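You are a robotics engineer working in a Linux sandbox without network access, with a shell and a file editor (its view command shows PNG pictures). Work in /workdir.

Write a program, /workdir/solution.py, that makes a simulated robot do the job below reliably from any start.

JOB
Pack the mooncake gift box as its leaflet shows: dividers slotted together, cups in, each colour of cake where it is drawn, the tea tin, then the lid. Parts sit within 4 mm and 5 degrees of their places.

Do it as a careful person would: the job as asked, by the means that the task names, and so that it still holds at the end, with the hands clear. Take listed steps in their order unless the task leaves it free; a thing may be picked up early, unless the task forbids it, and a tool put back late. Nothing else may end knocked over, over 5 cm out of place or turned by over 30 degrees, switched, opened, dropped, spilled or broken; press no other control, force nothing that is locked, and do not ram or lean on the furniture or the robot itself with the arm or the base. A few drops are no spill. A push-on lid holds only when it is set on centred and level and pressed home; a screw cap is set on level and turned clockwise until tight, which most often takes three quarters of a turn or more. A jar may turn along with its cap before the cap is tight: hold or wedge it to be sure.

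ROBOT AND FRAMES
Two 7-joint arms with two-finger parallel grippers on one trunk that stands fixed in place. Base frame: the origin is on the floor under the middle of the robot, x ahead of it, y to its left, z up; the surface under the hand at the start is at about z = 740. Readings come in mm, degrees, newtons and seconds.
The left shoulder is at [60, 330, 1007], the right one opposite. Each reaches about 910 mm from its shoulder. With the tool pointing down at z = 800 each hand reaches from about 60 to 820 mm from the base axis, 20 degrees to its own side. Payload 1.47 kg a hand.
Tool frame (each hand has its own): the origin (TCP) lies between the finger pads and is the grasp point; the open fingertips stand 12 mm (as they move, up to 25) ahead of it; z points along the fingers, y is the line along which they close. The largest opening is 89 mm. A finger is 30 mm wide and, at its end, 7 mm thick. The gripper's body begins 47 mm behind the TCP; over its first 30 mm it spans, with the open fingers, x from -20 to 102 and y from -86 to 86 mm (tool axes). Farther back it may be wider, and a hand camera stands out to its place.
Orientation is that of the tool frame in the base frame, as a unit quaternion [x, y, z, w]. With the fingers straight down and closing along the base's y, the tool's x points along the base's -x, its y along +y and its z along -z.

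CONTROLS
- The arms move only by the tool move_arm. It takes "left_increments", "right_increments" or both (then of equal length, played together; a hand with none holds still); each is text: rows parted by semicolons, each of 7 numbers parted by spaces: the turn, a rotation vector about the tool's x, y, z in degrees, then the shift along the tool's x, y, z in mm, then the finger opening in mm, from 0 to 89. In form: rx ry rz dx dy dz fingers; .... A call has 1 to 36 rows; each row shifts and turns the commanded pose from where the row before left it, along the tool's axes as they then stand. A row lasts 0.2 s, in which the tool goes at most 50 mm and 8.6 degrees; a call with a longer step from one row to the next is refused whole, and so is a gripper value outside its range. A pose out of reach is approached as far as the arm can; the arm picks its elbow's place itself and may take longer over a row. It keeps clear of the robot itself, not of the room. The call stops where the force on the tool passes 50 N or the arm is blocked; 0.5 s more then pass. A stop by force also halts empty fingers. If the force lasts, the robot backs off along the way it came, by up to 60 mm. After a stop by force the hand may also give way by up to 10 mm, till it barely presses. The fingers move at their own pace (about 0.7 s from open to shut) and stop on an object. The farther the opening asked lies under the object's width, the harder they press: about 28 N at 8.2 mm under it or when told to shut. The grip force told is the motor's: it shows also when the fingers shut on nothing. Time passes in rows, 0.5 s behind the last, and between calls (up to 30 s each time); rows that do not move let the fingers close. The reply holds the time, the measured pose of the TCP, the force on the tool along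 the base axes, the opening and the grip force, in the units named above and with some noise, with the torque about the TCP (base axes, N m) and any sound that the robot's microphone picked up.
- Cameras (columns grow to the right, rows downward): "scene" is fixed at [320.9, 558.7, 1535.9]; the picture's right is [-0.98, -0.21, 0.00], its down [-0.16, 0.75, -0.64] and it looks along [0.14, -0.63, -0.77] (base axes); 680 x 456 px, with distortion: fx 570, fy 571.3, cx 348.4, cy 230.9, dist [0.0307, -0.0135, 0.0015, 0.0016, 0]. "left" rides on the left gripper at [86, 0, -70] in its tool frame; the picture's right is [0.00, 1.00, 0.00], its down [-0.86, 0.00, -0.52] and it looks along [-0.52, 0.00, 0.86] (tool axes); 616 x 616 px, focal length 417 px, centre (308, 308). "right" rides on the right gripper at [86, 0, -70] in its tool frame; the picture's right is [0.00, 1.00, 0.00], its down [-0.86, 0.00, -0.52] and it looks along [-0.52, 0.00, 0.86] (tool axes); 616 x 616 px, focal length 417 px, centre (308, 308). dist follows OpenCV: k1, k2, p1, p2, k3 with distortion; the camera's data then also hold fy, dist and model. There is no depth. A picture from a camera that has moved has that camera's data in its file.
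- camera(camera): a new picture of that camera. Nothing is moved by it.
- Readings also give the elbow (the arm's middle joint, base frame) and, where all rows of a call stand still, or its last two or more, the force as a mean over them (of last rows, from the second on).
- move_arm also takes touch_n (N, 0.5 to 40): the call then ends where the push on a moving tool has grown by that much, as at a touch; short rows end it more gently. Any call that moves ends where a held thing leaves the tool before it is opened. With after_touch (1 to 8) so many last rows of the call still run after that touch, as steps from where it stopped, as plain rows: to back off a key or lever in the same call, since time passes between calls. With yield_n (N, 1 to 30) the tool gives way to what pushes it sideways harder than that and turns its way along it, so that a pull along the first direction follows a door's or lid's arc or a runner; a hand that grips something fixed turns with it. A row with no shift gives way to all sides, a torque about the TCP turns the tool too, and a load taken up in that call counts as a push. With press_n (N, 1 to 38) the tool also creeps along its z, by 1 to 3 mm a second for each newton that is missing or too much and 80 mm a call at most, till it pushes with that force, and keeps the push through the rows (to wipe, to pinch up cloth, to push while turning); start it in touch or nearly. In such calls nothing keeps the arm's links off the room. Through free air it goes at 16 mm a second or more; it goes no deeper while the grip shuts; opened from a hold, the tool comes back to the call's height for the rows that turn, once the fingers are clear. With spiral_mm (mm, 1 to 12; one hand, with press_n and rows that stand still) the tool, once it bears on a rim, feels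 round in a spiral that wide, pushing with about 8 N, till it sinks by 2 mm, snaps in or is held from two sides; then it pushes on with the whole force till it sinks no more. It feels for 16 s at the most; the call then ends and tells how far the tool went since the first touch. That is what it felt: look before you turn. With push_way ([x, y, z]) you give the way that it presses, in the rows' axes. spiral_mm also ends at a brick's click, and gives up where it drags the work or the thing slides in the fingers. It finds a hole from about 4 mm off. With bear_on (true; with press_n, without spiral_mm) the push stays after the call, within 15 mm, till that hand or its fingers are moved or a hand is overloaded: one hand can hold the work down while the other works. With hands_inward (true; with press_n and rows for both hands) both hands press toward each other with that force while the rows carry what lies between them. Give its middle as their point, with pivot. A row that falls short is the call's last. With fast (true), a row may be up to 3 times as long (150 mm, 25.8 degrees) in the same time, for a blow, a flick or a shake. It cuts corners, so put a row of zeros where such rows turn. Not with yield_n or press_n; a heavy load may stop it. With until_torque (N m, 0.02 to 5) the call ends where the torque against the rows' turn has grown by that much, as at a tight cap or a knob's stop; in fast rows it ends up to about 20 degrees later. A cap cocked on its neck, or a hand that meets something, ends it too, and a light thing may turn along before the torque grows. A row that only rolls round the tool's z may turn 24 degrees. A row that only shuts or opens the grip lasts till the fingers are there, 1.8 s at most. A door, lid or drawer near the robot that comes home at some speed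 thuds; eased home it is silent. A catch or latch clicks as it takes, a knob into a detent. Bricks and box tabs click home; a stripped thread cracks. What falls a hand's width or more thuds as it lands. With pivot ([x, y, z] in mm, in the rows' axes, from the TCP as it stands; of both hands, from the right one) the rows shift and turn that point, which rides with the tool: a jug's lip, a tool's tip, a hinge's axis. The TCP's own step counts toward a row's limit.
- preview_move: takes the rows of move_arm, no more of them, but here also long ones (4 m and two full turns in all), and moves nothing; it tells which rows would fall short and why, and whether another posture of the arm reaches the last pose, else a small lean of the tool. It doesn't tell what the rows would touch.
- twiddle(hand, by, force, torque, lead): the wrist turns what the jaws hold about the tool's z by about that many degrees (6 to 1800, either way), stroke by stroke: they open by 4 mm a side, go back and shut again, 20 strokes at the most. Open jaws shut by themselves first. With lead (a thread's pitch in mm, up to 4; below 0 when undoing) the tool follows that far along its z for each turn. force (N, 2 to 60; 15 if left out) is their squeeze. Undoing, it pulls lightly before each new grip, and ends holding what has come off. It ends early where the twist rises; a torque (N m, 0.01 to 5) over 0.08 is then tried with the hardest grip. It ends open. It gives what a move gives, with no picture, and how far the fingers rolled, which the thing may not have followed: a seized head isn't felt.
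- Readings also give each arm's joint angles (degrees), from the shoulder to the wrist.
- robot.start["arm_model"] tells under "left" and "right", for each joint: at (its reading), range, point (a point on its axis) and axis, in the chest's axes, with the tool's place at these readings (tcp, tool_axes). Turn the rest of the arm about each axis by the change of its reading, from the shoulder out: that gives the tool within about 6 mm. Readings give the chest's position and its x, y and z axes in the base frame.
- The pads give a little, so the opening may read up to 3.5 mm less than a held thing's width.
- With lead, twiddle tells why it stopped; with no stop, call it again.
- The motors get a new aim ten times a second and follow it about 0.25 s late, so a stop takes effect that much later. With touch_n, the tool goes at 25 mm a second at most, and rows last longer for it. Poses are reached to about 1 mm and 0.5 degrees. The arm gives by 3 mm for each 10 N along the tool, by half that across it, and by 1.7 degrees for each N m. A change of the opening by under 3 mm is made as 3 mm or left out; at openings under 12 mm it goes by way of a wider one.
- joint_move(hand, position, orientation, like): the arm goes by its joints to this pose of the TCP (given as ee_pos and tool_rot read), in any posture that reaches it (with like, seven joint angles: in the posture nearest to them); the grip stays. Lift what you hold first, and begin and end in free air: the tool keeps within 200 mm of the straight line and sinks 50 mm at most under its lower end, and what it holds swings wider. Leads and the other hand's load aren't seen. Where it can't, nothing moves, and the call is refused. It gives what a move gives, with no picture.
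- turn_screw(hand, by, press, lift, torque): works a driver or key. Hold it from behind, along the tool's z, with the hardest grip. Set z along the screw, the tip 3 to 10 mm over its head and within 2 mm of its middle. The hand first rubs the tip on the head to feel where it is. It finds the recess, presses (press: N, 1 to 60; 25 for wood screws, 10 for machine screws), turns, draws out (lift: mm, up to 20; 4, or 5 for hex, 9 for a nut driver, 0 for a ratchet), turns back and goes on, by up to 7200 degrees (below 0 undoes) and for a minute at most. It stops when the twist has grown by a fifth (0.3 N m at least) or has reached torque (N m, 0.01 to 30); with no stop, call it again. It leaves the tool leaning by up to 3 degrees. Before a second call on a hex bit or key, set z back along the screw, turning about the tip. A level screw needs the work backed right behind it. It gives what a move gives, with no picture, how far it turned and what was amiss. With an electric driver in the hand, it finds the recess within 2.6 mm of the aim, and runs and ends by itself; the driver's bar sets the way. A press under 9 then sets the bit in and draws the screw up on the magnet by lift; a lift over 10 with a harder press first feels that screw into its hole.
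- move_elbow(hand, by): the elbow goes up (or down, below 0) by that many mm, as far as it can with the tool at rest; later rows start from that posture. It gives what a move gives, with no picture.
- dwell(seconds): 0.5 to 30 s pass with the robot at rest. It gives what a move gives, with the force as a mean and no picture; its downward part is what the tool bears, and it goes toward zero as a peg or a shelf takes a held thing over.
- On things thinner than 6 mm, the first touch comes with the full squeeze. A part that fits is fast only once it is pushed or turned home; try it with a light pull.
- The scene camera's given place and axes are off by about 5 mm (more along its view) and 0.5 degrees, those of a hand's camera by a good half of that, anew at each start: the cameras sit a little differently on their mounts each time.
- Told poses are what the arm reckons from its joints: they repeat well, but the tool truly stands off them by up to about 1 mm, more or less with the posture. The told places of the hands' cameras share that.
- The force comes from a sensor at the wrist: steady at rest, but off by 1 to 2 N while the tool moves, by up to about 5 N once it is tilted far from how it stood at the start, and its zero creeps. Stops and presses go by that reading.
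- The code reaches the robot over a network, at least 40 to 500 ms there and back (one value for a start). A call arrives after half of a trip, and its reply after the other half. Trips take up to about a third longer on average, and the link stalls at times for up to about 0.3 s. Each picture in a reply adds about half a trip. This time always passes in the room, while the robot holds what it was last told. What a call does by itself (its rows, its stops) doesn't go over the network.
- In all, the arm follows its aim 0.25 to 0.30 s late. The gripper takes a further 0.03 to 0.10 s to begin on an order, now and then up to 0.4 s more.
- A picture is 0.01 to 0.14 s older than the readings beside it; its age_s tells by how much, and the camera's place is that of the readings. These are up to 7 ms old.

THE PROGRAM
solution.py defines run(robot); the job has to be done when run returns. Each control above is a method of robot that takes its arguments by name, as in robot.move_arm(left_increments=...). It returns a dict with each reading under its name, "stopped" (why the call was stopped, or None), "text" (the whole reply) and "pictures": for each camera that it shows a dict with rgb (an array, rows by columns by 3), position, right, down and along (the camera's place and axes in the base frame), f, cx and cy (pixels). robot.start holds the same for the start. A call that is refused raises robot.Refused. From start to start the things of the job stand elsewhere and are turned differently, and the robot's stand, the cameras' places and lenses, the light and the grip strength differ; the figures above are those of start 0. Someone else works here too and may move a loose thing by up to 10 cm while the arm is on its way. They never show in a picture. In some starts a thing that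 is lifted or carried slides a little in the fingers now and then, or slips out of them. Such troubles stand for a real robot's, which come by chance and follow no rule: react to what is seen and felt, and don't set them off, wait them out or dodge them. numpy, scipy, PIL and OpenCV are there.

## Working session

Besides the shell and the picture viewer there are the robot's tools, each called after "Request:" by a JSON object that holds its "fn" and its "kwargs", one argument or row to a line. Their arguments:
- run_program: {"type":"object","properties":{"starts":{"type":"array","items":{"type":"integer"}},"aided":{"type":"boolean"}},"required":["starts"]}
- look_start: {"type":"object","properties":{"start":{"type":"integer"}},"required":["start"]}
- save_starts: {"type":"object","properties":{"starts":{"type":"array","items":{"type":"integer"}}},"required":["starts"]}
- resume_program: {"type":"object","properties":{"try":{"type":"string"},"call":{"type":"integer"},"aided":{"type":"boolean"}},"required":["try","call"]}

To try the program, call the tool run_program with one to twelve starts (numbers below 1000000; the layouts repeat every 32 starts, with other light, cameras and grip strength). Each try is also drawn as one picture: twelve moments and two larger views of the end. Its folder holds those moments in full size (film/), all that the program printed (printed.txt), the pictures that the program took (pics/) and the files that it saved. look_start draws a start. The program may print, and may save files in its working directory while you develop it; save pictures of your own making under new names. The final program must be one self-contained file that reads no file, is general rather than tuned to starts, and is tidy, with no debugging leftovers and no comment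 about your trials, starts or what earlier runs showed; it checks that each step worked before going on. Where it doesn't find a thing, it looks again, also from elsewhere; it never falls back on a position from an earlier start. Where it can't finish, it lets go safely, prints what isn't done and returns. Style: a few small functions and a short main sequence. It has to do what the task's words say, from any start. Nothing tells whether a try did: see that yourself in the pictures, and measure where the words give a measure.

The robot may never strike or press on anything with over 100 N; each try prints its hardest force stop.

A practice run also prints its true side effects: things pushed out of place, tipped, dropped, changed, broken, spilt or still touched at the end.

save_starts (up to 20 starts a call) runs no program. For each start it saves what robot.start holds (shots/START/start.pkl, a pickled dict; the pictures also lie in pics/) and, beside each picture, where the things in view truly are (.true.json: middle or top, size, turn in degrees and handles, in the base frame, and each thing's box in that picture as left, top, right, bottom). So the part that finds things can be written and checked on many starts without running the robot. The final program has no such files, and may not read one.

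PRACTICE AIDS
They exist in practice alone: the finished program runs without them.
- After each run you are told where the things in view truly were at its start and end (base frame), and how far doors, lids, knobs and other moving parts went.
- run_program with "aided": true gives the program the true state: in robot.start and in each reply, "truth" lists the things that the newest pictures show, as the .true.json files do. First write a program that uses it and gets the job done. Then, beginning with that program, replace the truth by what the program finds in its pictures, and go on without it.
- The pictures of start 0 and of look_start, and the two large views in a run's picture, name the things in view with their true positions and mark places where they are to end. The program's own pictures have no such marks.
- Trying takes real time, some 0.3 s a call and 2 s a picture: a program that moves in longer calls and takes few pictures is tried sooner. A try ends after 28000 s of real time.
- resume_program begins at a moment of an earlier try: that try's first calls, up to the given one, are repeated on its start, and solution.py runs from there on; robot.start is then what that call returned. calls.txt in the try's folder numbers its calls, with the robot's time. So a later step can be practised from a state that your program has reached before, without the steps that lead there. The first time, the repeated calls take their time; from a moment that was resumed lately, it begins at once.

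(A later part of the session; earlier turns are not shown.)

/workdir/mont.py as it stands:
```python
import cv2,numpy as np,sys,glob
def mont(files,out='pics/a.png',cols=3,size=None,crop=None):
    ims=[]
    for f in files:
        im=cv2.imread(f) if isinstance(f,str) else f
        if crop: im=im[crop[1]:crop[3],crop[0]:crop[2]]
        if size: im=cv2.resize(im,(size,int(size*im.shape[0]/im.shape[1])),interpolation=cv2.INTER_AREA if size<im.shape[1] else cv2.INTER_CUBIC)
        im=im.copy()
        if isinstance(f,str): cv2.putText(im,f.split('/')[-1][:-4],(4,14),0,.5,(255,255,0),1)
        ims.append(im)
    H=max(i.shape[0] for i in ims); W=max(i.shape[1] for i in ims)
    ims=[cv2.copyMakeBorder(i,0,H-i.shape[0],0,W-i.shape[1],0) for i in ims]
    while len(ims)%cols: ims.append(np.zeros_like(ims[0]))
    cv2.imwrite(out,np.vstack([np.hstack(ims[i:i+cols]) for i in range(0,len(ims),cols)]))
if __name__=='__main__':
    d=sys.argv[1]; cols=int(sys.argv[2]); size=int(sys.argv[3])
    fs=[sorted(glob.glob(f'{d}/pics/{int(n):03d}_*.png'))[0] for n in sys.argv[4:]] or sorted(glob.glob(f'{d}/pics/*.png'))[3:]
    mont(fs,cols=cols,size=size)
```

View /workdir/pics/a.png

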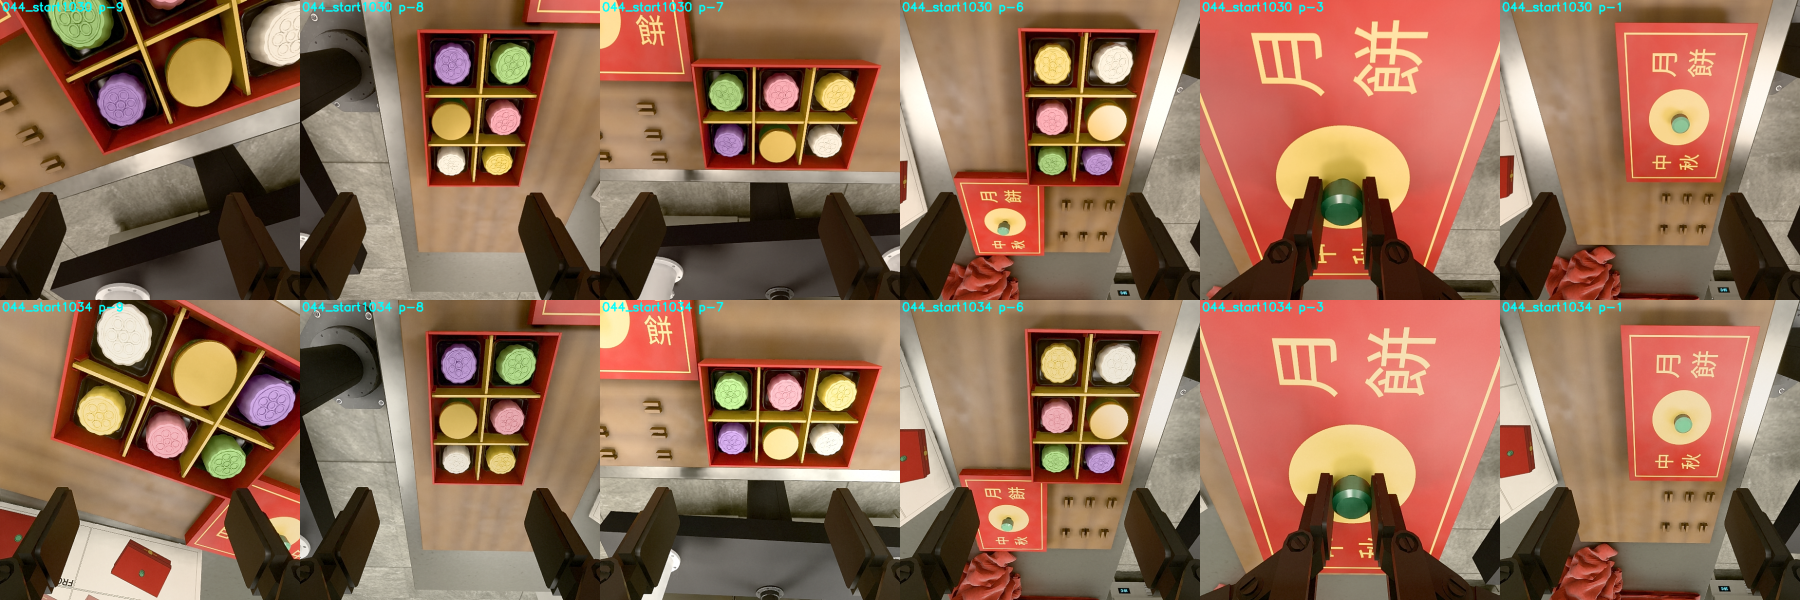

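Request:
{"fn": "run_program", "kwargs": {
  "starts": [1036,1037,1038,1039,1040,1041,1042,1043,1044,1045]
}}

```text
start 1036: the program ran to its end; ended at 871 s after 499 calls; force stops 0; side effects: none; picture: runs/045_start1036/film.png
truly, at the start (base frame, mm): long divider middle [535.0, 194.0, 770.0], turned -87.0 degrees; short divider middle [445.0, 190.0, 770.0], turned -87.0 degrees; short divider middle [490.0, 192.0, 770.0], turned -87.0 degrees; cake cup middle [681.0, 18.0, 761.0], turned 57.0 degrees; mooncake middle [616.0, -407.0, 767.0], turned 129.0 degrees; cake cup middle [694.0, -93.0, 761.0], turned -87.0 degrees; mooncake middle [508.0, -217.0, 767.0], turned 11.0 degrees; cake cup middle [699.0, -183.0, 761.0], turned -87.0 degrees; mooncake middle [579.0, -299.0, 767.0], turned -47.0 degrees; cake cup middle [671.0, -266.0, 761.0], turned -2.0 degrees; mooncake middle [454.0, -418.0, 767.0], turned 65.0 degrees; cake cup middle [778.0, -361.0, 761.0], turned 55.0 degrees; mooncake middle [575.0, -219.0, 767.0], turned -7.0 degrees; tea tin middle [494.0, -303.0, 772.0], turned -87.0 degrees; mooncake box lid middle [661.0, 185.0, 774.0], turned -87.0 degrees; mooncake box middle [542.0, -56.0, 776.0], turned -87.0 degrees
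truly, at the end (base frame, mm): mooncake box lid middle [543.0, -56.0, 806.0], turned -87.0 degrees

start 1037: the program ran to its end; ended at 1057 s after 563 calls; force stops 0; side effects: none; picture: runs/045_start1037/film.png
truly, at the start (base frame, mm): long divider middle [536.0, 243.0, 770.0], turned -86.0 degrees; short divider middle [446.0, 237.0, 770.0], turned -86.0 degrees; short divider middle [491.0, 240.0, 770.0], turned -86.0 degrees; cake cup middle [670.0, 50.0, 761.0], turned 77.0 degrees; mooncake middle [627.0, -337.0, 767.0], turned 93.0 degrees; cake cup middle [731.0, -51.0, 761.0], turned 79.0 degrees; mooncake middle [498.0, -175.0, 767.0], turned -66.0 degrees; cake cup middle [706.0, -132.0, 761.0], turned -86.0 degrees; mooncake middle [637.0, -224.0, 767.0], turned -157.0 degrees; cake cup middle [712.0, -222.0, 761.0], turned -86.0 degrees; mooncake middle [551.0, -392.0, 763.0], turned 48.0 degrees; cake cup middle [776.0, -348.0, 761.0], turned 48.0 degrees; mooncake middle [611.0, -155.0, 767.0], turned 174.0 degrees; tea tin middle [503.0, -255.0, 772.0], turned -86.0 degrees; mooncake box lid middle [662.0, 236.0, 774.0], turned -86.0 degrees; mooncake box middle [547.0, -7.0, 776.0], turned -86.0 degrees
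truly, at the end (base frame, mm): mooncake box lid middle [548.0, -8.0, 806.0], turned -86.0 degrees
lid: the lid does not go down

start 1038: the program ran to its end; ended at 899 s after 494 calls; force stops 0; side effects: none; picture: runs/045_start1038/film.png
truly, at the start (base frame, mm): long divider middle [570.0, 250.0, 770.0], turned -96.0 degrees; short divider middle [480.0, 260.0, 770.0], turned -96.0 degrees; short divider middle [525.0, 255.0, 770.0], turned -96.0 degrees; cake cup middle [691.0, 30.0, 761.0], turned -96.0 degrees; mooncake middle [569.0, -359.0, 767.0], turned 109.0 degrees; cake cup middle [707.0, -61.0, 761.0], turned -154.0 degrees; mooncake middle [485.0, -377.0, 763.0], turned 5.0 degrees; cake cup middle [670.0, -149.0, 761.0], turned -96.0 degrees; mooncake middle [582.0, -278.0, 767.0], turned 148.0 degrees; cake cup middle [729.0, -347.0, 760.0], turned 70.0 degrees; mooncake middle [419.0, -355.0, 767.0], turned -15.0 degrees; cake cup middle [686.0, -245.0, 761.0], turned -158.0 degrees; mooncake middle [543.0, -164.0, 767.0], turned -16.0 degrees; tea tin middle [449.0, -234.0, 772.0], turned -96.0 degrees; mooncake box lid middle [692.0, 221.0, 774.0], turned -96.0 degrees; mooncake box middle [536.0, 2.0, 776.0], turned -96.0 degrees
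truly, at the end (base frame, mm): mooncake box lid middle [536.0, 3.0, 806.0], turned -96.0 degrees

start 1039: the program ran to its end; ended at 1010 s after 498 calls; force stops 0; side effects: none; picture: runs/045_start1039/film.png
truly, at the start (base frame, mm): long divider middle [485.0, 267.0, 770.0], turned -92.0 degrees; short divider middle [395.0, 270.0, 770.0], turned -92.0 degrees; short divider middle [440.0, 268.0, 770.0], turned -92.0 degrees; cake cup middle [623.0, 57.0, 761.0], turned -92.0 degrees; mooncake middle [458.0, -352.0, 767.0], turned -49.0 degrees; cake cup middle [620.0, -33.0, 761.0], turned -92.0 degrees; mooncake middle [335.0, -151.0, 762.0], turned 95.0 degrees; cake cup middle [617.0, -123.0, 761.0], turned -92.0 degrees; mooncake middle [500.0, -260.0, 767.0], turned -110.0 degrees; cake cup middle [614.0, -213.0, 761.0], turned -92.0 degrees; mooncake middle [367.0, -364.0, 763.0], turned -139.0 degrees; cake cup middle [645.0, -301.0, 761.0], turned -111.0 degrees; mooncake middle [424.0, -208.0, 767.0], turned 76.0 degrees; tea tin middle [336.0, -246.0, 769.0], turned -62.0 degrees; mooncake box lid middle [610.0, 248.0, 774.0], turned -92.0 degrees; mooncake box middle [472.0, 17.0, 776.0], turned -92.0 degrees
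truly, at the end (base frame, mm): mooncake box lid middle [473.0, 16.0, 806.0], turned -91.0 degrees

start 1040: the program ran to its end; ended at 970 s after 483 calls; force stops 0; side effects: none; picture: runs/045_start1040/film.png
truly, at the start (base frame, mm): long divider middle [503.0, 267.0, 770.0], turned -97.0 degrees; short divider middle [414.0, 277.0, 770.0], turned -97.0 degrees; short divider middle [459.0, 272.0, 770.0], turned -97.0 degrees; cake cup middle [651.0, 42.0, 761.0], turned 128.0 degrees; mooncake middle [501.0, -334.0, 767.0], turned 89.0 degrees; cake cup middle [614.0, -42.0, 761.0], turned -97.0 degrees; mooncake middle [351.0, 75.0, 765.0], turned 160.0 degrees; cake cup middle [615.0, -135.0, 761.0], turned -59.0 degrees; mooncake middle [467.0, -227.0, 767.0], turned -57.0 degrees; cake cup middle [549.0, -215.0, 761.0], turned -172.0 degrees; mooncake middle [360.0, -355.0, 763.0], turned -6.0 degrees; cake cup middle [635.0, -332.0, 761.0], turned 115.0 degrees; mooncake middle [476.0, -147.0, 767.0], turned -17.0 degrees; tea tin middle [382.0, -217.0, 772.0], turned -97.0 degrees; mooncake box lid middle [626.0, 238.0, 774.0], turned -97.0 degrees; mooncake box middle [470.0, 19.0, 776.0], turned -97.0 degrees
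truly, at the end (base frame, mm): mooncake box lid middle [470.0, 21.0, 806.0], turned -96.0 degrees

start 1041: the program ran to its end; ended at 1025 s after 520 calls; force stops 0; side effects: none; picture: runs/045_start1041/film.png
truly, at the start (base frame, mm): long divider middle [484.0, 267.0, 770.0], turned -87.0 degrees; short divider middle [394.0, 263.0, 770.0], turned -87.0 degrees; short divider middle [439.0, 265.0, 770.0], turned -87.0 degrees; cake cup middle [647.0, 92.0, 761.0], turned 33.0 degrees; mooncake middle [568.0, -303.0, 767.0], turned 54.0 degrees; cake cup middle [638.0, -6.0, 761.0], turned -2.0 degrees; mooncake middle [439.0, -150.0, 767.0], turned -67.0 degrees; cake cup middle [629.0, -102.0, 761.0], turned 142.0 degrees; mooncake middle [547.0, -228.0, 767.0], turned 110.0 degrees; cake cup middle [639.0, -194.0, 761.0], turned 113.0 degrees; mooncake middle [401.0, -316.0, 767.0], turned 41.0 degrees; cake cup middle [694.0, -329.0, 761.0], turned -104.0 degrees; mooncake middle [524.0, -146.0, 767.0], turned -7.0 degrees; tea tin middle [443.0, -230.0, 772.0], turned -87.0 degrees; mooncake box lid middle [610.0, 258.0, 774.0], turned -87.0 degrees; mooncake box middle [491.0, 17.0, 776.0], turned -87.0 degrees
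truly, at the end (base frame, mm): mooncake box lid middle [491.0, 17.0, 806.0], turned -87.0 degrees; staff t-shirt middle [687.0, 560.0, 784.0], its own corners (two of the hem, then the upper outer ends) [[593.0, 547.0, 744.0], [697.0, 580.0, 742.0], [613.0, 427.0, 752.0], [615.0, 616.0, 741.0]], the middle of its top edge [799.0, 533.0, 745.0], 12% lying open
short divider: stopped in row 6 (left hand): the held thing left the tool; the commanded pose is now the measured one

start 1042: the program ran to its end; ended at 983 s after 491 calls; force stops 0; side effects: none; picture: runs/045_start1042/film.png
truly, at the start (base frame, mm): long divider middle [461.0, 200.0, 770.0], turned -90.0 degrees; short divider middle [371.0, 200.0, 770.0], turned -90.0 degrees; short divider middle [416.0, 200.0, 770.0], turned -90.0 degrees; cake cup middle [624.0, -8.0, 761.0], turned -93.0 degrees; mooncake middle [675.0, -402.0, 767.0], turned -165.0 degrees; cake cup middle [606.0, -95.0, 761.0], turned -90.0 degrees; mooncake middle [349.0, -207.0, 767.0], turned -6.0 degrees; cake cup middle [471.0, -392.0, 761.0], turned -117.0 degrees; mooncake middle [481.0, -295.0, 767.0], turned -50.0 degrees; cake cup middle [586.0, -182.0, 761.0], turned 3.0 degrees; mooncake middle [384.0, -430.0, 764.0], turned -74.0 degrees; cake cup middle [593.0, -336.0, 761.0], turned -53.0 degrees; mooncake middle [506.0, -212.0, 767.0], turned 89.0 degrees; tea tin middle [327.0, -322.0, 768.0], turned -77.0 degrees; mooncake box lid middle [586.0, 185.0, 774.0], turned -90.0 degrees; mooncake box middle [456.0, -50.0, 776.0], turned -90.0 degrees
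truly, at the end (base frame, mm): mooncake box lid middle [456.0, -51.0, 806.0], turned -90.0 degrees; staff t-shirt middle [678.0, 482.0, 784.0], its own corners (two of the hem, then the upper outer ends) [[583.0, 474.0, 744.0], [688.0, 501.0, 742.0], [597.0, 353.0, 752.0], [608.0, 542.0, 741.0]], the middle of its top edge [789.0, 450.0, 745.0], 12% lying open

start 1043: the program ran to its end; ended at 1014 s after 549 calls; force stops 0; side effects: none; picture: runs/045_start1043/film.png
truly, at the start (base frame, mm): long divider middle [516.0, 365.0, 770.0], turned -85.0 degrees; short divider middle [426.0, 357.0, 770.0], turned -85.0 degrees; short divider middle [471.0, 361.0, 770.0], turned -85.0 degrees; cake cup middle [678.0, 173.0, 761.0], turned -85.0 degrees; mooncake middle [585.0, -206.0, 767.0], turned -85.0 degrees; cake cup middle [686.0, 84.0, 761.0], turned -85.0 degrees; mooncake middle [527.0, -49.0, 767.0], turned -50.0 degrees; cake cup middle [785.0, -210.0, 761.0], turned 100.0 degrees; mooncake middle [610.0, -128.0, 767.0], turned -70.0 degrees; cake cup middle [720.0, -80.0, 761.0], turned 87.0 degrees; mooncake middle [509.0, -242.0, 767.0], turned 159.0 degrees; cake cup middle [709.0, -185.0, 761.0], turned -85.0 degrees; mooncake middle [670.0, -1.0, 767.0], turned -33.0 degrees; tea tin middle [534.0, -130.0, 772.0], turned 9.0 degrees; mooncake box lid middle [642.0, 361.0, 774.0], turned -85.0 degrees; mooncake box middle [532.0, 116.0, 776.0], turned -85.0 degrees
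truly, at the end (base frame, mm): mooncake box lid middle [533.0, 117.0, 806.0], turned -85.0 degrees; mooncake box middle [532.0, 115.0, 776.0], turned -85.0 degrees

start 1044: the program ran to its end; ended at 889 s after 480 calls; force stops 0; side effects: none; picture: runs/045_start1044/film.png
truly, at the start (base frame, mm): long divider middle [474.0, 268.0, 770.0], turned -86.0 degrees; short divider middle [384.0, 261.0, 770.0], turned -86.0 degrees; short divider middle [429.0, 264.0, 770.0], turned -86.0 degrees; cake cup middle [643.0, 38.0, 761.0], turned -163.0 degrees; mooncake middle [416.0, -357.0, 767.0], turned 150.0 degrees; cake cup middle [356.0, 132.0, 759.0], turned 92.0 degrees; mooncake middle [363.0, -53.0, 762.0], turned 87.0 degrees; cake cup middle [630.0, -104.0, 761.0], turned 30.0 degrees; mooncake middle [441.0, -155.0, 767.0], turned -49.0 degrees; cake cup middle [655.0, -195.0, 761.0], turned -86.0 degrees; mooncake middle [603.0, -321.0, 767.0], turned 0.0 degrees; cake cup middle [704.0, -277.0, 761.0], turned 13.0 degrees; mooncake middle [527.0, -242.0, 767.0], turned -163.0 degrees; tea tin middle [447.0, -231.0, 772.0], turned -86.0 degrees; mooncake box lid middle [600.0, 262.0, 774.0], turned -86.0 degrees; mooncake box middle [488.0, 18.0, 776.0], turned -86.0 degrees
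truly, at the end (base frame, mm): mooncake box lid middle [489.0, 18.0, 806.0], turned -86.0 degrees; staff t-shirt middle [669.0, 566.0, 784.0], its own corners (two of the hem, then the upper outer ends) [[575.0, 550.0, 744.0], [678.0, 586.0, 742.0], [598.0, 431.0, 752.0], [595.0, 620.0, 741.0]], the middle of its top edge [782.0, 542.0, 745.0], 12% lying open

start 1045: the program ran to its end; ended at 981 s after 491 calls; force stops 0; side effects: none; picture: runs/045_start1045/film.png
truly, at the start (base frame, mm): long divider middle [471.0, 165.0, 770.0], turned -94.0 degrees; short divider middle [381.0, 172.0, 770.0], turned -94.0 degrees; short divider middle [426.0, 169.0, 770.0], turned -94.0 degrees; cake cup middle [625.0, -47.0, 761.0], turned 152.0 degrees; mooncake middle [469.0, -418.0, 767.0], turned 33.0 degrees; cake cup middle [614.0, -139.0, 761.0], turned 141.0 degrees; mooncake middle [332.0, -236.0, 767.0], turned 175.0 degrees; cake cup middle [624.0, -228.0, 761.0], turned 177.0 degrees; mooncake middle [341.0, -414.0, 767.0], turned 65.0 degrees; cake cup middle [563.0, -381.0, 761.0], turned 161.0 degrees; mooncake middle [471.0, -241.0, 767.0], turned 104.0 degrees; cake cup middle [647.0, -435.0, 761.0], turned 55.0 degrees; mooncake middle [316.0, -142.0, 763.0], turned -165.0 degrees; tea tin middle [407.0, -332.0, 772.0], turned -122.0 degrees; mooncake box lid middle [595.0, 141.0, 774.0], turned -94.0 degrees; mooncake box middle [448.0, -84.0, 776.0], turned -94.0 degrees
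truly, at the end (base frame, mm): mooncake box lid middle [448.0, -82.0, 806.0], turned -94.0 degrees; staff t-shirt middle [708.0, 431.0, 784.0], its own corners (two of the hem, then the upper outer ends) [[613.0, 429.0, 744.0], [720.0, 449.0, 742.0], [618.0, 308.0, 752.0], [643.0, 496.0, 741.0]], the middle of its top edge [816.0, 391.0, 745.0], 12% lying open; mooncake box middle [448.0, -83.0, 776.0], turned -94.0 degrees
```

```bash
cd /workdir && python3 vf.py '045*'; cmp final.py solution.py
```

```text
045_start1036 6 box [542.2 -57.2] div 0.8 cups 1.1 cakes 1.0 tin 0.7 lid 1.4 tilt 0.0 yaw 1.3 minscore 0.54 0.44 0.6
045_start1037 6 box [547.5  -6.8] div 0.9 cups 2.3 cakes 1.8 tin 2.0 lid 0.9 tilt 0.0 yaw 1.9 minscore 0.5 0.41 0.67
045_start1038 6 box [536.5   2.6] div 0.7 cups 1.7 cakes 1.7 tin 1.0 lid 0.1 tilt 0.0 yaw 1.1 minscore 0.55 0.41 0.63
045_start1039 6 box [472.3  16.8] div 0.5 cups 1.2 cakes 1.8 tin 1.9 lid 1.2 tilt 0.0 yaw 0.5 minscore 0.56 0.49 0.44
045_start1040 6 box [471.1  20.8] div 0.5 cups 1.7 cakes 1.1 tin 0.4 lid 0.2 tilt 0.0 yaw 0.6 minscore 0.5 0.41 0.64
045_start1041 6 box [490.9  16.4] div 0.6 cups 0.7 cakes 0.9 tin 0.4 lid 0.5 tilt 0.0 yaw 0.6 minscore 0.46 0.46 0.78
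045_start1042 6 box [455.9 -50.1] div 0.3 cups 1.4 cakes 1.5 tin 0.4 lid 0.5 tilt 0.0 yaw 1.3 minscore 0.57 0.46 0.33
045_start1043 6 box [532.3 115.6] div 0.6 cups 1.2 cakes 0.9 tin 0.4 lid 0.5 tilt 0.0 yaw 1.5 minscore 0.52 0.43 0.84
045_start1044 6 box [488.8  16.8] div 0.9 cups 1.9 cakes 0.9 tin 1.2 lid 0.4 tilt 0.0 yaw 0.5 minscore 0.53 0.41 0.63
045_start1045 6 box [448.8 -82.9] div 0.1 cups 2.2 cakes 0.7 tin 1.4 lid 0.1 tilt 0.0 yaw 1.2 minscore 0.46 0.38 0.79
```

View /workdir/pics/a.png

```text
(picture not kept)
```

```bash
cd /workdir && cmp final_v3.py solution.py && echo same && ls runs | tail -3
```

```text
same
045_start1043
045_start1044
045_start1045
```

Request:
{"fn": "run_program", "kwargs": {
  "starts": [1046,1047,1048,1049,1050,1051,1052,1053,1054,1055]
}}

```text
start 1046: the program ran to its end; ended at 1041 s after 535 calls; force stops 0; side effects: none; picture: runs/046_start1046/film.png
truly, at the start (base frame, mm): long divider middle [464.0, 313.0, 770.0], turned -91.0 degrees; short divider middle [374.0, 314.0, 770.0], turned -91.0 degrees; short divider middle [419.0, 313.0, 770.0], turned -91.0 degrees; cake cup middle [621.0, 115.0, 761.0], turned 30.0 degrees; mooncake middle [510.0, -266.0, 767.0], turned -2.0 degrees; cake cup middle [622.0, 27.0, 761.0], turned -179.0 degrees; mooncake middle [414.0, -278.0, 767.0], turned 79.0 degrees; cake cup middle [633.0, -101.0, 761.0], turned 7.0 degrees; mooncake middle [473.0, -183.0, 767.0], turned -51.0 degrees; cake cup middle [681.0, -303.0, 758.0], turned -164.0 degrees; mooncake middle [601.0, -272.0, 767.0], turned -77.0 degrees; cake cup middle [595.0, -187.0, 761.0], turned 164.0 degrees; mooncake middle [475.0, -103.0, 767.0], turned -11.0 degrees; tea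 tin middle [388.0, -181.0, 772.0], turned -91.0 degrees; mooncake box lid middle [588.0, 295.0, 774.0], turned -91.0 degrees; mooncake box middle [453.0, 63.0, 776.0], turned -91.0 degrees
truly, at the end (base frame, mm): mooncake box lid middle [453.0, 62.0, 806.0], turned -91.0 degrees

start 1047: the program ran to its end; ended at 1001 s after 486 calls; force stops 0; side effects: none; picture: runs/046_start1047/film.png
truly, at the start (base frame, mm): long divider middle [590.0, 157.0, 770.0], turned -93.0 degrees; short divider middle [500.0, 162.0, 770.0], turned -93.0 degrees; short divider middle [545.0, 160.0, 770.0], turned -93.0 degrees; cake cup middle [730.0, -31.0, 761.0], turned 88.0 degrees; mooncake middle [619.0, -476.0, 764.0], turned -44.0 degrees; cake cup middle [728.0, -157.0, 761.0], turned -89.0 degrees; mooncake middle [441.0, -166.0, 764.0], turned 73.0 degrees; cake cup middle [713.0, -236.0, 761.0], turned -93.0 degrees; mooncake middle [550.0, -343.0, 767.0], turned -6.0 degrees; cake cup middle [711.0, -363.0, 761.0], turned 10.0 degrees; mooncake middle [484.0, -434.0, 767.0], turned 164.0 degrees; cake cup middle [737.0, -482.0, 759.0], turned 11.0 degrees; mooncake middle [434.0, -263.0, 764.0], turned 3.0 degrees; tea tin middle [477.0, -340.0, 772.0], turned -22.0 degrees; mooncake box lid middle [714.0, 135.0, 774.0], turned -93.0 degrees; mooncake box middle [570.0, -92.0, 776.0], turned -93.0 degrees
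truly, at the end (base frame, mm): mooncake box lid middle [571.0, -91.0, 806.0], turned -93.0 degrees

start 1048: the program ran to its end; ended at 892 s after 468 calls; force stops 0; side effects: none; picture: runs/046_start1048/film.png
truly, at the start (base frame, mm): long divider middle [592.0, 211.0, 770.0], turned -91.0 degrees; short divider middle [502.0, 213.0, 770.0], turned -91.0 degrees; short divider middle [547.0, 212.0, 770.0], turned -91.0 degrees; cake cup middle [461.0, 75.0, 759.0], turned -11.0 degrees; mooncake middle [695.0, -382.0, 767.0], turned 87.0 degrees; cake cup middle [768.0, -95.0, 761.0], turned -48.0 degrees; mooncake middle [481.0, -199.0, 767.0], turned -71.0 degrees; cake cup middle [732.0, -175.0, 761.0], turned -91.0 degrees; mooncake middle [605.0, -284.0, 767.0], turned -51.0 degrees; cake cup middle [700.0, -270.0, 761.0], turned -112.0 degrees; mooncake middle [530.0, -396.0, 767.0], turned -90.0 degrees; cake cup middle [769.0, -392.0, 761.0], turned -160.0 degrees; mooncake middle [606.0, -204.0, 767.0], turned -11.0 degrees; tea tin middle [520.0, -283.0, 772.0], turned -91.0 degrees; mooncake box lid middle [716.0, 195.0, 774.0], turned -91.0 degrees; mooncake box middle [583.0, -38.0, 776.0], turned -91.0 degrees
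truly, at the end (base frame, mm): mooncake box lid middle [585.0, -38.0, 806.0], turned -90.0 degrees

start 1049: the program ran to its end; ended at 942 s after 490 calls; force stops 0; side effects: none; picture: runs/046_start1049/film.png
truly, at the start (base frame, mm): long divider middle [457.0, 214.0, 770.0], turned -90.0 degrees; short divider middle [367.0, 213.0, 770.0], turned -90.0 degrees; short divider middle [412.0, 214.0, 770.0], turned -90.0 degrees; cake cup middle [644.0, 2.0, 761.0], turned -11.0 degrees; mooncake middle [468.0, -369.0, 767.0], turned -179.0 degrees; cake cup middle [604.0, -80.0, 761.0], turned -90.0 degrees; mooncake middle [395.0, -202.0, 767.0], turned -70.0 degrees; cake cup middle [605.0, -170.0, 761.0], turned -90.0 degrees; mooncake middle [537.0, -383.0, 767.0], turned 1.0 degrees; cake cup middle [628.0, -254.0, 761.0], turned 111.0 degrees; mooncake middle [389.0, -400.0, 767.0], turned -102.0 degrees; cake cup middle [606.0, -383.0, 761.0], turned 99.0 degrees; mooncake middle [324.0, -100.0, 763.0], turned -113.0 degrees; tea tin middle [396.0, -282.0, 772.0], turned -90.0 degrees; mooncake box lid middle [582.0, 200.0, 774.0], turned -90.0 degrees; mooncake box middle [454.0, -36.0, 776.0], turned -90.0 degrees
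truly, at the end (base frame, mm): mooncake box lid middle [454.0, -35.0, 806.0], turned -89.0 degrees; staff t-shirt middle [672.0, 498.0, 784.0], its own corners (two of the hem, then the upper outer ends) [[577.0, 488.0, 744.0], [682.0, 517.0, 742.0], [592.0, 368.0, 752.0], [602.0, 557.0, 741.0]], the middle of its top edge [783.0, 466.0, 745.0], 12% lying open

start 1050: the program ran to its end; ended at 1116 s after 488 calls; force stops 0; side effects: none; picture: runs/046_start1050/film.png
truly, at the start (base frame, mm): long divider middle [513.0, 148.0, 770.0], turned -95.0 degrees; short divider middle [423.0, 155.0, 770.0], turned -95.0 degrees; short divider middle [468.0, 152.0, 770.0], turned -95.0 degrees; cake cup middle [644.0, -42.0, 761.0], turned -173.0 degrees; mooncake middle [449.0, -450.0, 767.0], turned 124.0 degrees; cake cup middle [634.0, -157.0, 761.0], turned -95.0 degrees; mooncake middle [406.0, -258.0, 767.0], turned 140.0 degrees; cake cup middle [625.0, -338.0, 761.0], turned 127.0 degrees; mooncake middle [493.0, -347.0, 767.0], turned -55.0 degrees; cake cup middle [670.0, -479.0, 761.0], turned -62.0 degrees; mooncake middle [358.0, -477.0, 762.0], turned 11.0 degrees; cake cup middle [566.0, -456.0, 761.0], turned -128.0 degrees; mooncake middle [540.0, -271.0, 767.0], turned -103.0 degrees; tea tin middle [409.0, -340.0, 772.0], turned -95.0 degrees; mooncake box lid middle [636.0, 124.0, 774.0], turned -95.0 degrees; mooncake box middle [488.0, -100.0, 776.0], turned -95.0 degrees
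truly, at the end (base frame, mm): mooncake box lid middle [489.0, -99.0, 806.0], turned -94.0 degrees; mooncake box middle [488.0, -100.0, 776.0], turned -94.0 degrees

start 1051: the program ran to its end; ended at 1188 s after 525 calls; force stops 0; side effects: none; picture: runs/046_start1051/film.png
truly, at the start (base frame, mm): long divider middle [598.0, 235.0, 770.0], turned -95.0 degrees; short divider middle [508.0, 243.0, 770.0], turned -95.0 degrees; short divider middle [553.0, 239.0, 770.0], turned -95.0 degrees; cake cup middle [757.0, 33.0, 761.0], turned -177.0 degrees; mooncake middle [523.0, -189.0, 767.0], turned 86.0 degrees; cake cup middle [717.0, -71.0, 761.0], turned -95.0 degrees; mooncake middle [429.0, -142.0, 762.0], turned 145.0 degrees; cake cup middle [709.0, -161.0, 761.0], turned -95.0 degrees; mooncake middle [664.0, -356.0, 767.0], turned 7.0 degrees; cake cup middle [719.0, -276.0, 761.0], turned -109.0 degrees; mooncake middle [634.0, -264.0, 767.0], turned 127.0 degrees; cake cup middle [759.0, -369.0, 761.0], turned -160.0 degrees; mooncake middle [613.0, -178.0, 767.0], turned 63.0 degrees; tea tin middle [490.0, -252.0, 772.0], turned -95.0 degrees; mooncake box lid middle [721.0, 209.0, 774.0], turned -95.0 degrees; mooncake box middle [571.0, -13.0, 776.0], turned -95.0 degrees
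truly, at the end (base frame, mm): mooncake box lid middle [571.0, -13.0, 806.0], turned -95.0 degrees
tea tin: stopped in row 9 (right hand): the held thing left the tool; the commanded pose is now the measured one

start 1052: the program ran to its end; ended at 958 s after 519 calls; force stops 0; side effects: none; picture: runs/046_start1052/film.png
truly, at the start (base frame, mm): long divider middle [608.0, 157.0, 770.0], turned -96.0 degrees; short divider middle [519.0, 167.0, 770.0], turned -96.0 degrees; short divider middle [564.0, 162.0, 770.0], turned -96.0 degrees; cake cup middle [731.0, -62.0, 761.0], turned -96.0 degrees; mooncake middle [551.0, -443.0, 767.0], turned -108.0 degrees; cake cup middle [753.0, -156.0, 761.0], turned -66.0 degrees; mooncake middle [620.0, -348.0, 767.0], turned -5.0 degrees; cake cup middle [712.0, -241.0, 761.0], turned -96.0 degrees; mooncake middle [623.0, -417.0, 767.0], turned 165.0 degrees; cake cup middle [726.0, -358.0, 761.0], turned -8.0 degrees; mooncake middle [511.0, -241.0, 767.0], turned 138.0 degrees; cake cup middle [714.0, -465.0, 761.0], turned -142.0 degrees; mooncake middle [625.0, -261.0, 767.0], turned -139.0 degrees; tea tin middle [428.0, -316.0, 770.0], turned 60.0 degrees; mooncake box lid middle [731.0, 129.0, 774.0], turned -96.0 degrees; mooncake box middle [577.0, -91.0, 776.0], turned -96.0 degrees
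truly, at the end (base frame, mm): mooncake box lid middle [577.0, -91.0, 806.0], turned -96.0 degrees

start 1053: the program ran to its end; ended at 1093 s after 509 calls; force stops 0; side effects: none; picture: runs/046_start1053/film.png
truly, at the start (base frame, mm): long divider middle [517.0, 313.0, 770.0], turned -92.0 degrees; short divider middle [427.0, 316.0, 770.0], turned -92.0 degrees; short divider middle [472.0, 314.0, 770.0], turned -92.0 degrees; cake cup middle [654.0, 102.0, 761.0], turned -92.0 degrees; mooncake middle [527.0, -266.0, 767.0], turned -26.0 degrees; cake cup middle [650.0, 12.0, 761.0], turned -92.0 degrees; mooncake middle [410.0, -97.0, 767.0], turned 47.0 degrees; cake cup middle [568.0, -104.0, 761.0], turned -98.0 degrees; mooncake middle [632.0, -194.0, 767.0], turned -178.0 degrees; cake cup middle [722.0, -209.0, 760.0], turned 48.0 degrees; mooncake middle [431.0, -292.0, 767.0], turned 59.0 degrees; cake cup middle [655.0, -308.0, 761.0], turned 163.0 degrees; mooncake middle [483.0, -111.0, 767.0], turned 175.0 degrees; tea tin middle [436.0, -206.0, 772.0], turned 93.0 degrees; mooncake box lid middle [641.0, 293.0, 774.0], turned -92.0 degrees; mooncake box middle [502.0, 63.0, 776.0], turned -92.0 degrees
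truly, at the end (base frame, mm): mooncake box lid middle [501.0, 65.0, 806.0], turned -92.0 degrees

start 1054: the program ran to its end; ended at 991 s after 490 calls; force stops 0; side effects: none; picture: runs/046_start1054/film.png
truly, at the start (base frame, mm): long divider middle [576.0, 151.0, 770.0], turned -91.0 degrees; short divider middle [486.0, 152.0, 770.0], turned -91.0 degrees; short divider middle [531.0, 151.0, 770.0], turned -91.0 degrees; cake cup middle [752.0, -52.0, 761.0], turned -169.0 degrees; mooncake middle [611.0, -437.0, 767.0], turned 169.0 degrees; cake cup middle [725.0, -137.0, 761.0], turned 75.0 degrees; mooncake middle [477.0, -249.0, 767.0], turned -3.0 degrees; cake cup middle [714.0, -237.0, 761.0], turned -91.0 degrees; mooncake middle [622.0, -365.0, 767.0], turned -92.0 degrees; cake cup middle [713.0, -327.0, 761.0], turned -91.0 degrees; mooncake middle [473.0, -463.0, 767.0], turned 132.0 degrees; cake cup middle [760.0, -411.0, 761.0], turned -14.0 degrees; mooncake middle [616.0, -267.0, 767.0], turned 62.0 degrees; tea tin middle [503.0, -343.0, 772.0], turned -91.0 degrees; mooncake box lid middle [700.0, 134.0, 774.0], turned -91.0 degrees; mooncake box middle [567.0, -99.0, 776.0], turned -91.0 degrees
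truly, at the end (base frame, mm): mooncake box lid middle [567.0, -99.0, 806.0], turned -91.0 degrees

start 1055: the program ran to its end; ended at 953 s after 513 calls; force stops 0; side effects: none; picture: runs/046_start1055/film.png
truly, at the start (base frame, mm): long divider middle [465.0, 312.0, 770.0], turned -84.0 degrees; short divider middle [376.0, 303.0, 770.0], turned -84.0 degrees; short divider middle [420.0, 307.0, 770.0], turned -84.0 degrees; cake cup middle [630.0, 122.0, 761.0], turned -84.0 degrees; mooncake middle [754.0, -260.0, 764.0], turned 23.0 degrees; cake cup middle [618.0, 36.0, 761.0], turned -90.0 degrees; mooncake middle [530.0, -285.0, 767.0], turned -92.0 degrees; cake cup middle [648.0, -57.0, 761.0], turned -84.0 degrees; mooncake middle [637.0, -266.0, 767.0], turned -98.0 degrees; cake cup middle [713.0, -179.0, 761.0], turned 148.0 degrees; mooncake middle [438.0, -296.0, 767.0], turned 30.0 degrees; cake cup middle [413.0, -111.0, 761.0], turned 110.0 degrees; mooncake middle [570.0, -93.0, 767.0], turned -49.0 degrees; tea tin middle [451.0, -187.0, 772.0], turned -84.0 degrees; mooncake box lid middle [591.0, 309.0, 774.0], turned -84.0 degrees; mooncake box middle [486.0, 62.0, 776.0], turned -84.0 degrees
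truly, at the end (base frame, mm): mooncake box lid middle [485.0, 63.0, 806.0], turned -84.0 degrees; staff t-shirt middle [652.0, 615.0, 784.0], its own corners (two of the hem, then the upper outer ends) [[559.0, 596.0, 744.0], [661.0, 635.0, 742.0], [585.0, 478.0, 752.0], [577.0, 667.0, 741.0]], the middle of its top edge [766.0, 594.0, 745.0], 12% lying open
```

```bash
cd /workdir && python3 vf.py '046*'; cmp final_v3.py solution.py && cmp solution.py runs/046_start1055/solution.py && echo same; grep -n -i -E "open\(|pickle|truth|imwrite|imread|debug|trial" solution.py; grep -H . runs/04[456]*/printed.txt | cut -c1-120
```

```text
046_start1046 6 box [453.5  61.8] div 0.6 cups 3.3 cakes 1.1 tin 0.6 lid 1.0 tilt 0.0 yaw 0.5 minscore 0.5 0.46 0.77
046_start1047 6 box [570.5 -92. ] div 0.7 cups 2.4 cakes 1.2 tin 0.8 lid 0.8 tilt 0.0 yaw 0.9 minscore 0.57 0.47 0.78
046_start1048 6 box [584.4 -39.2] div 0.7 cups 1.1 cakes 1.5 tin 0.6 lid 0.9 tilt 0.0 yaw 0.5 minscore 0.53 0.43 0.78
046_start1049 6 box [454.1 -35.7] div 0.6 cups 2.6 cakes 1.6 tin 1.5 lid 0.6 tilt 0.0 yaw 1.7 minscore 0.44 0.4 0.65
046_start1050 6 box [488.2 -99.9] div 0.9 cups 1.3 cakes 1.5 tin 1.0 lid 0.7 tilt 0.0 yaw 1.0 minscore 0.41 0.43 0.66
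046_start1051 6 box [571.5 -13.1] div 1.3 cups 1.7 cakes 1.1 tin 1.2 lid 0.2 tilt 0.0 yaw 1.2 minscore 0.48 0.46 0.77
046_start1052 6 box [579.  -90.7] div 0.4 cups 1.8 cakes 1.6 tin 0.3 lid 1.4 tilt 0.0 yaw 0.7 minscore 0.71 0.38 0.39
046_start1053 6 box [501.3  63.5] div 0.2 cups 0.7 cakes 0.8 tin 0.4 lid 0.8 tilt 0.0 yaw 0.6 minscore 0.52 0.47 0.78
046_start1054 6 box [566.1 -99.2] div 1.0 cups 1.1 cakes 1.4 tin 0.4 lid 0.9 tilt 0.0 yaw 1.0 minscore 0.62 0.44 0.78
046_start1055 6 box [485.5  62.8] div 0.8 cups 0.9 cakes 1.7 tin 1.2 lid 0.9 tilt 0.0 yaw 1.8 minscore 0.51 0.38 0.65
same
578:    def box_is_open(self):
708:        if bench.box_is_open():
745:            if arm is not self.box_measurer and self.bench.box_is_open():
840:        if bench.box_is_open():
runs/044_start1025/printed.txt:yellow cake: stopped in row 7 (right hand): the held thing left the tool; the commanded p
runs/044_start1026/printed.txt:green cake: stopped in row 9 (right hand): the held thing left the tool; the commanded po
runs/044_start1033/printed.txt:short divider: stopped in row 6 (left hand): the held thing left the tool; the commanded 
runs/045_start1037/printed.txt:lid: the lid does not go down
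runs/045_start1041/printed.txt:short divider: stopped in row 6 (left hand): the held thing left the tool; the commanded 
runs/046_start1051/printed.txt:tea tin: stopped in row 9 (right hand): the held thing left the tool; the commanded pose 
```

View /workdir/pics/a.png

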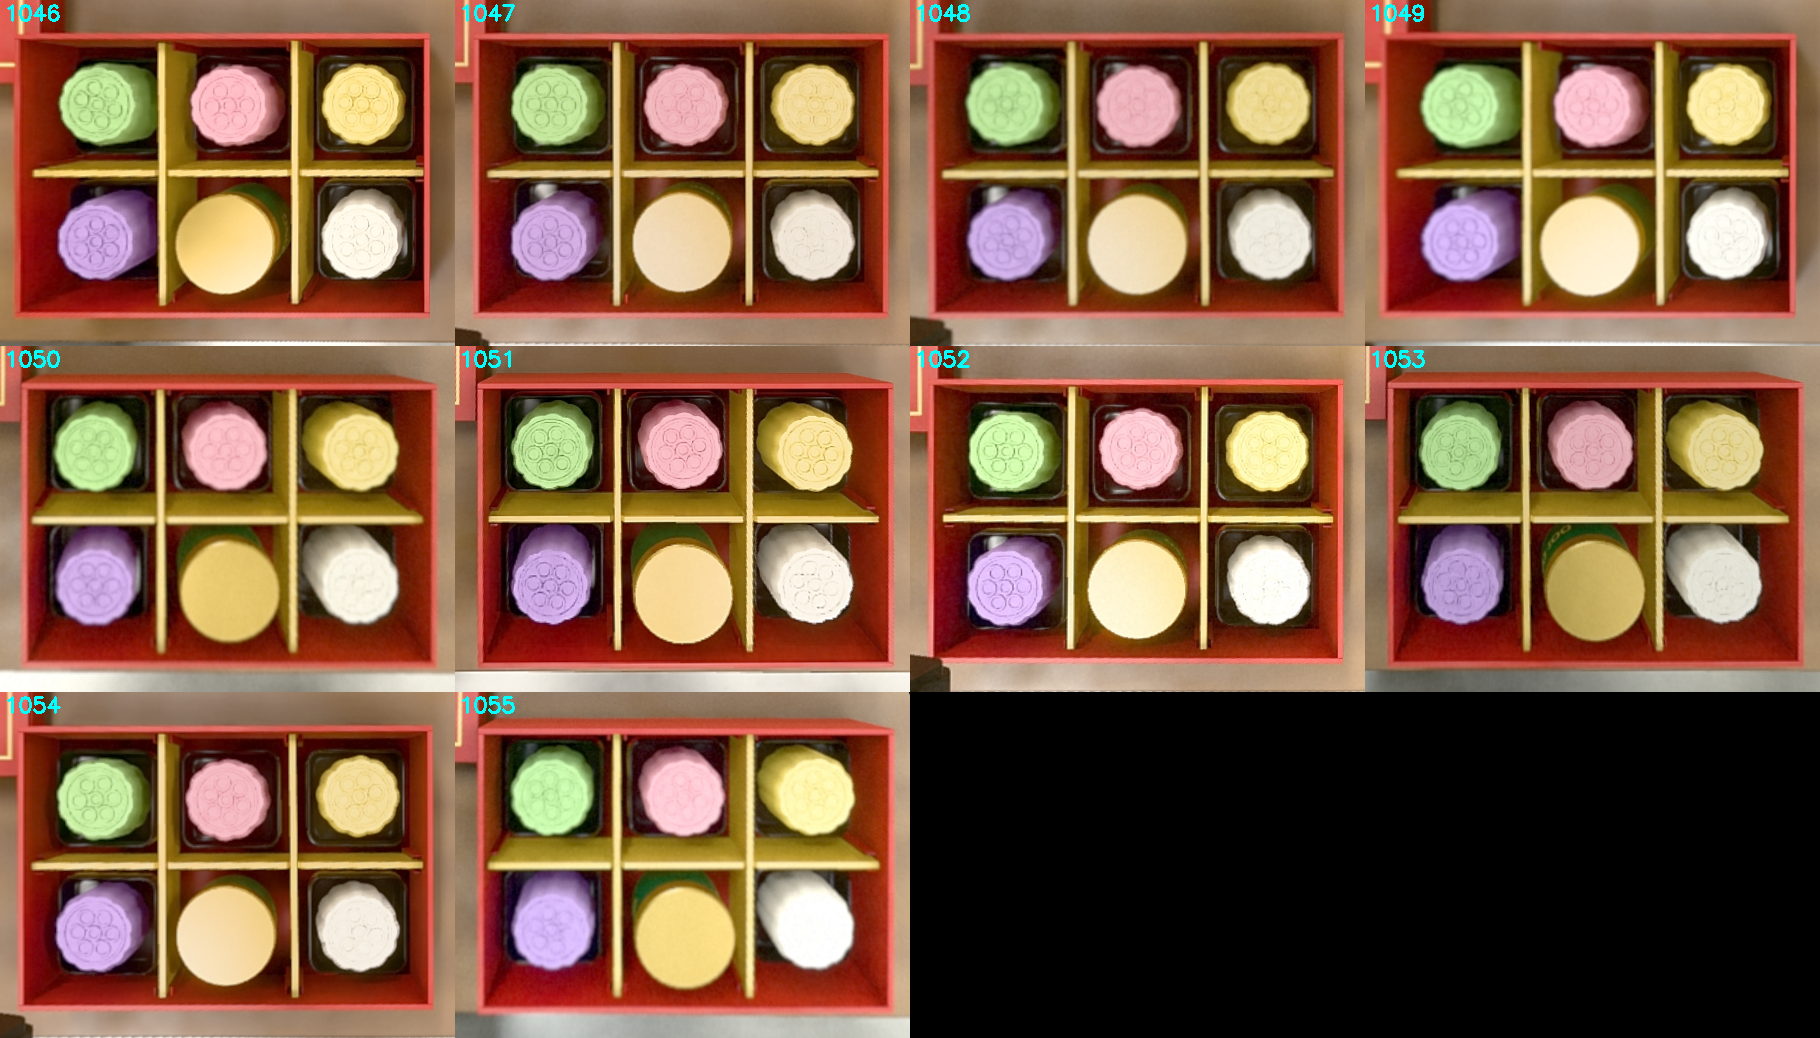

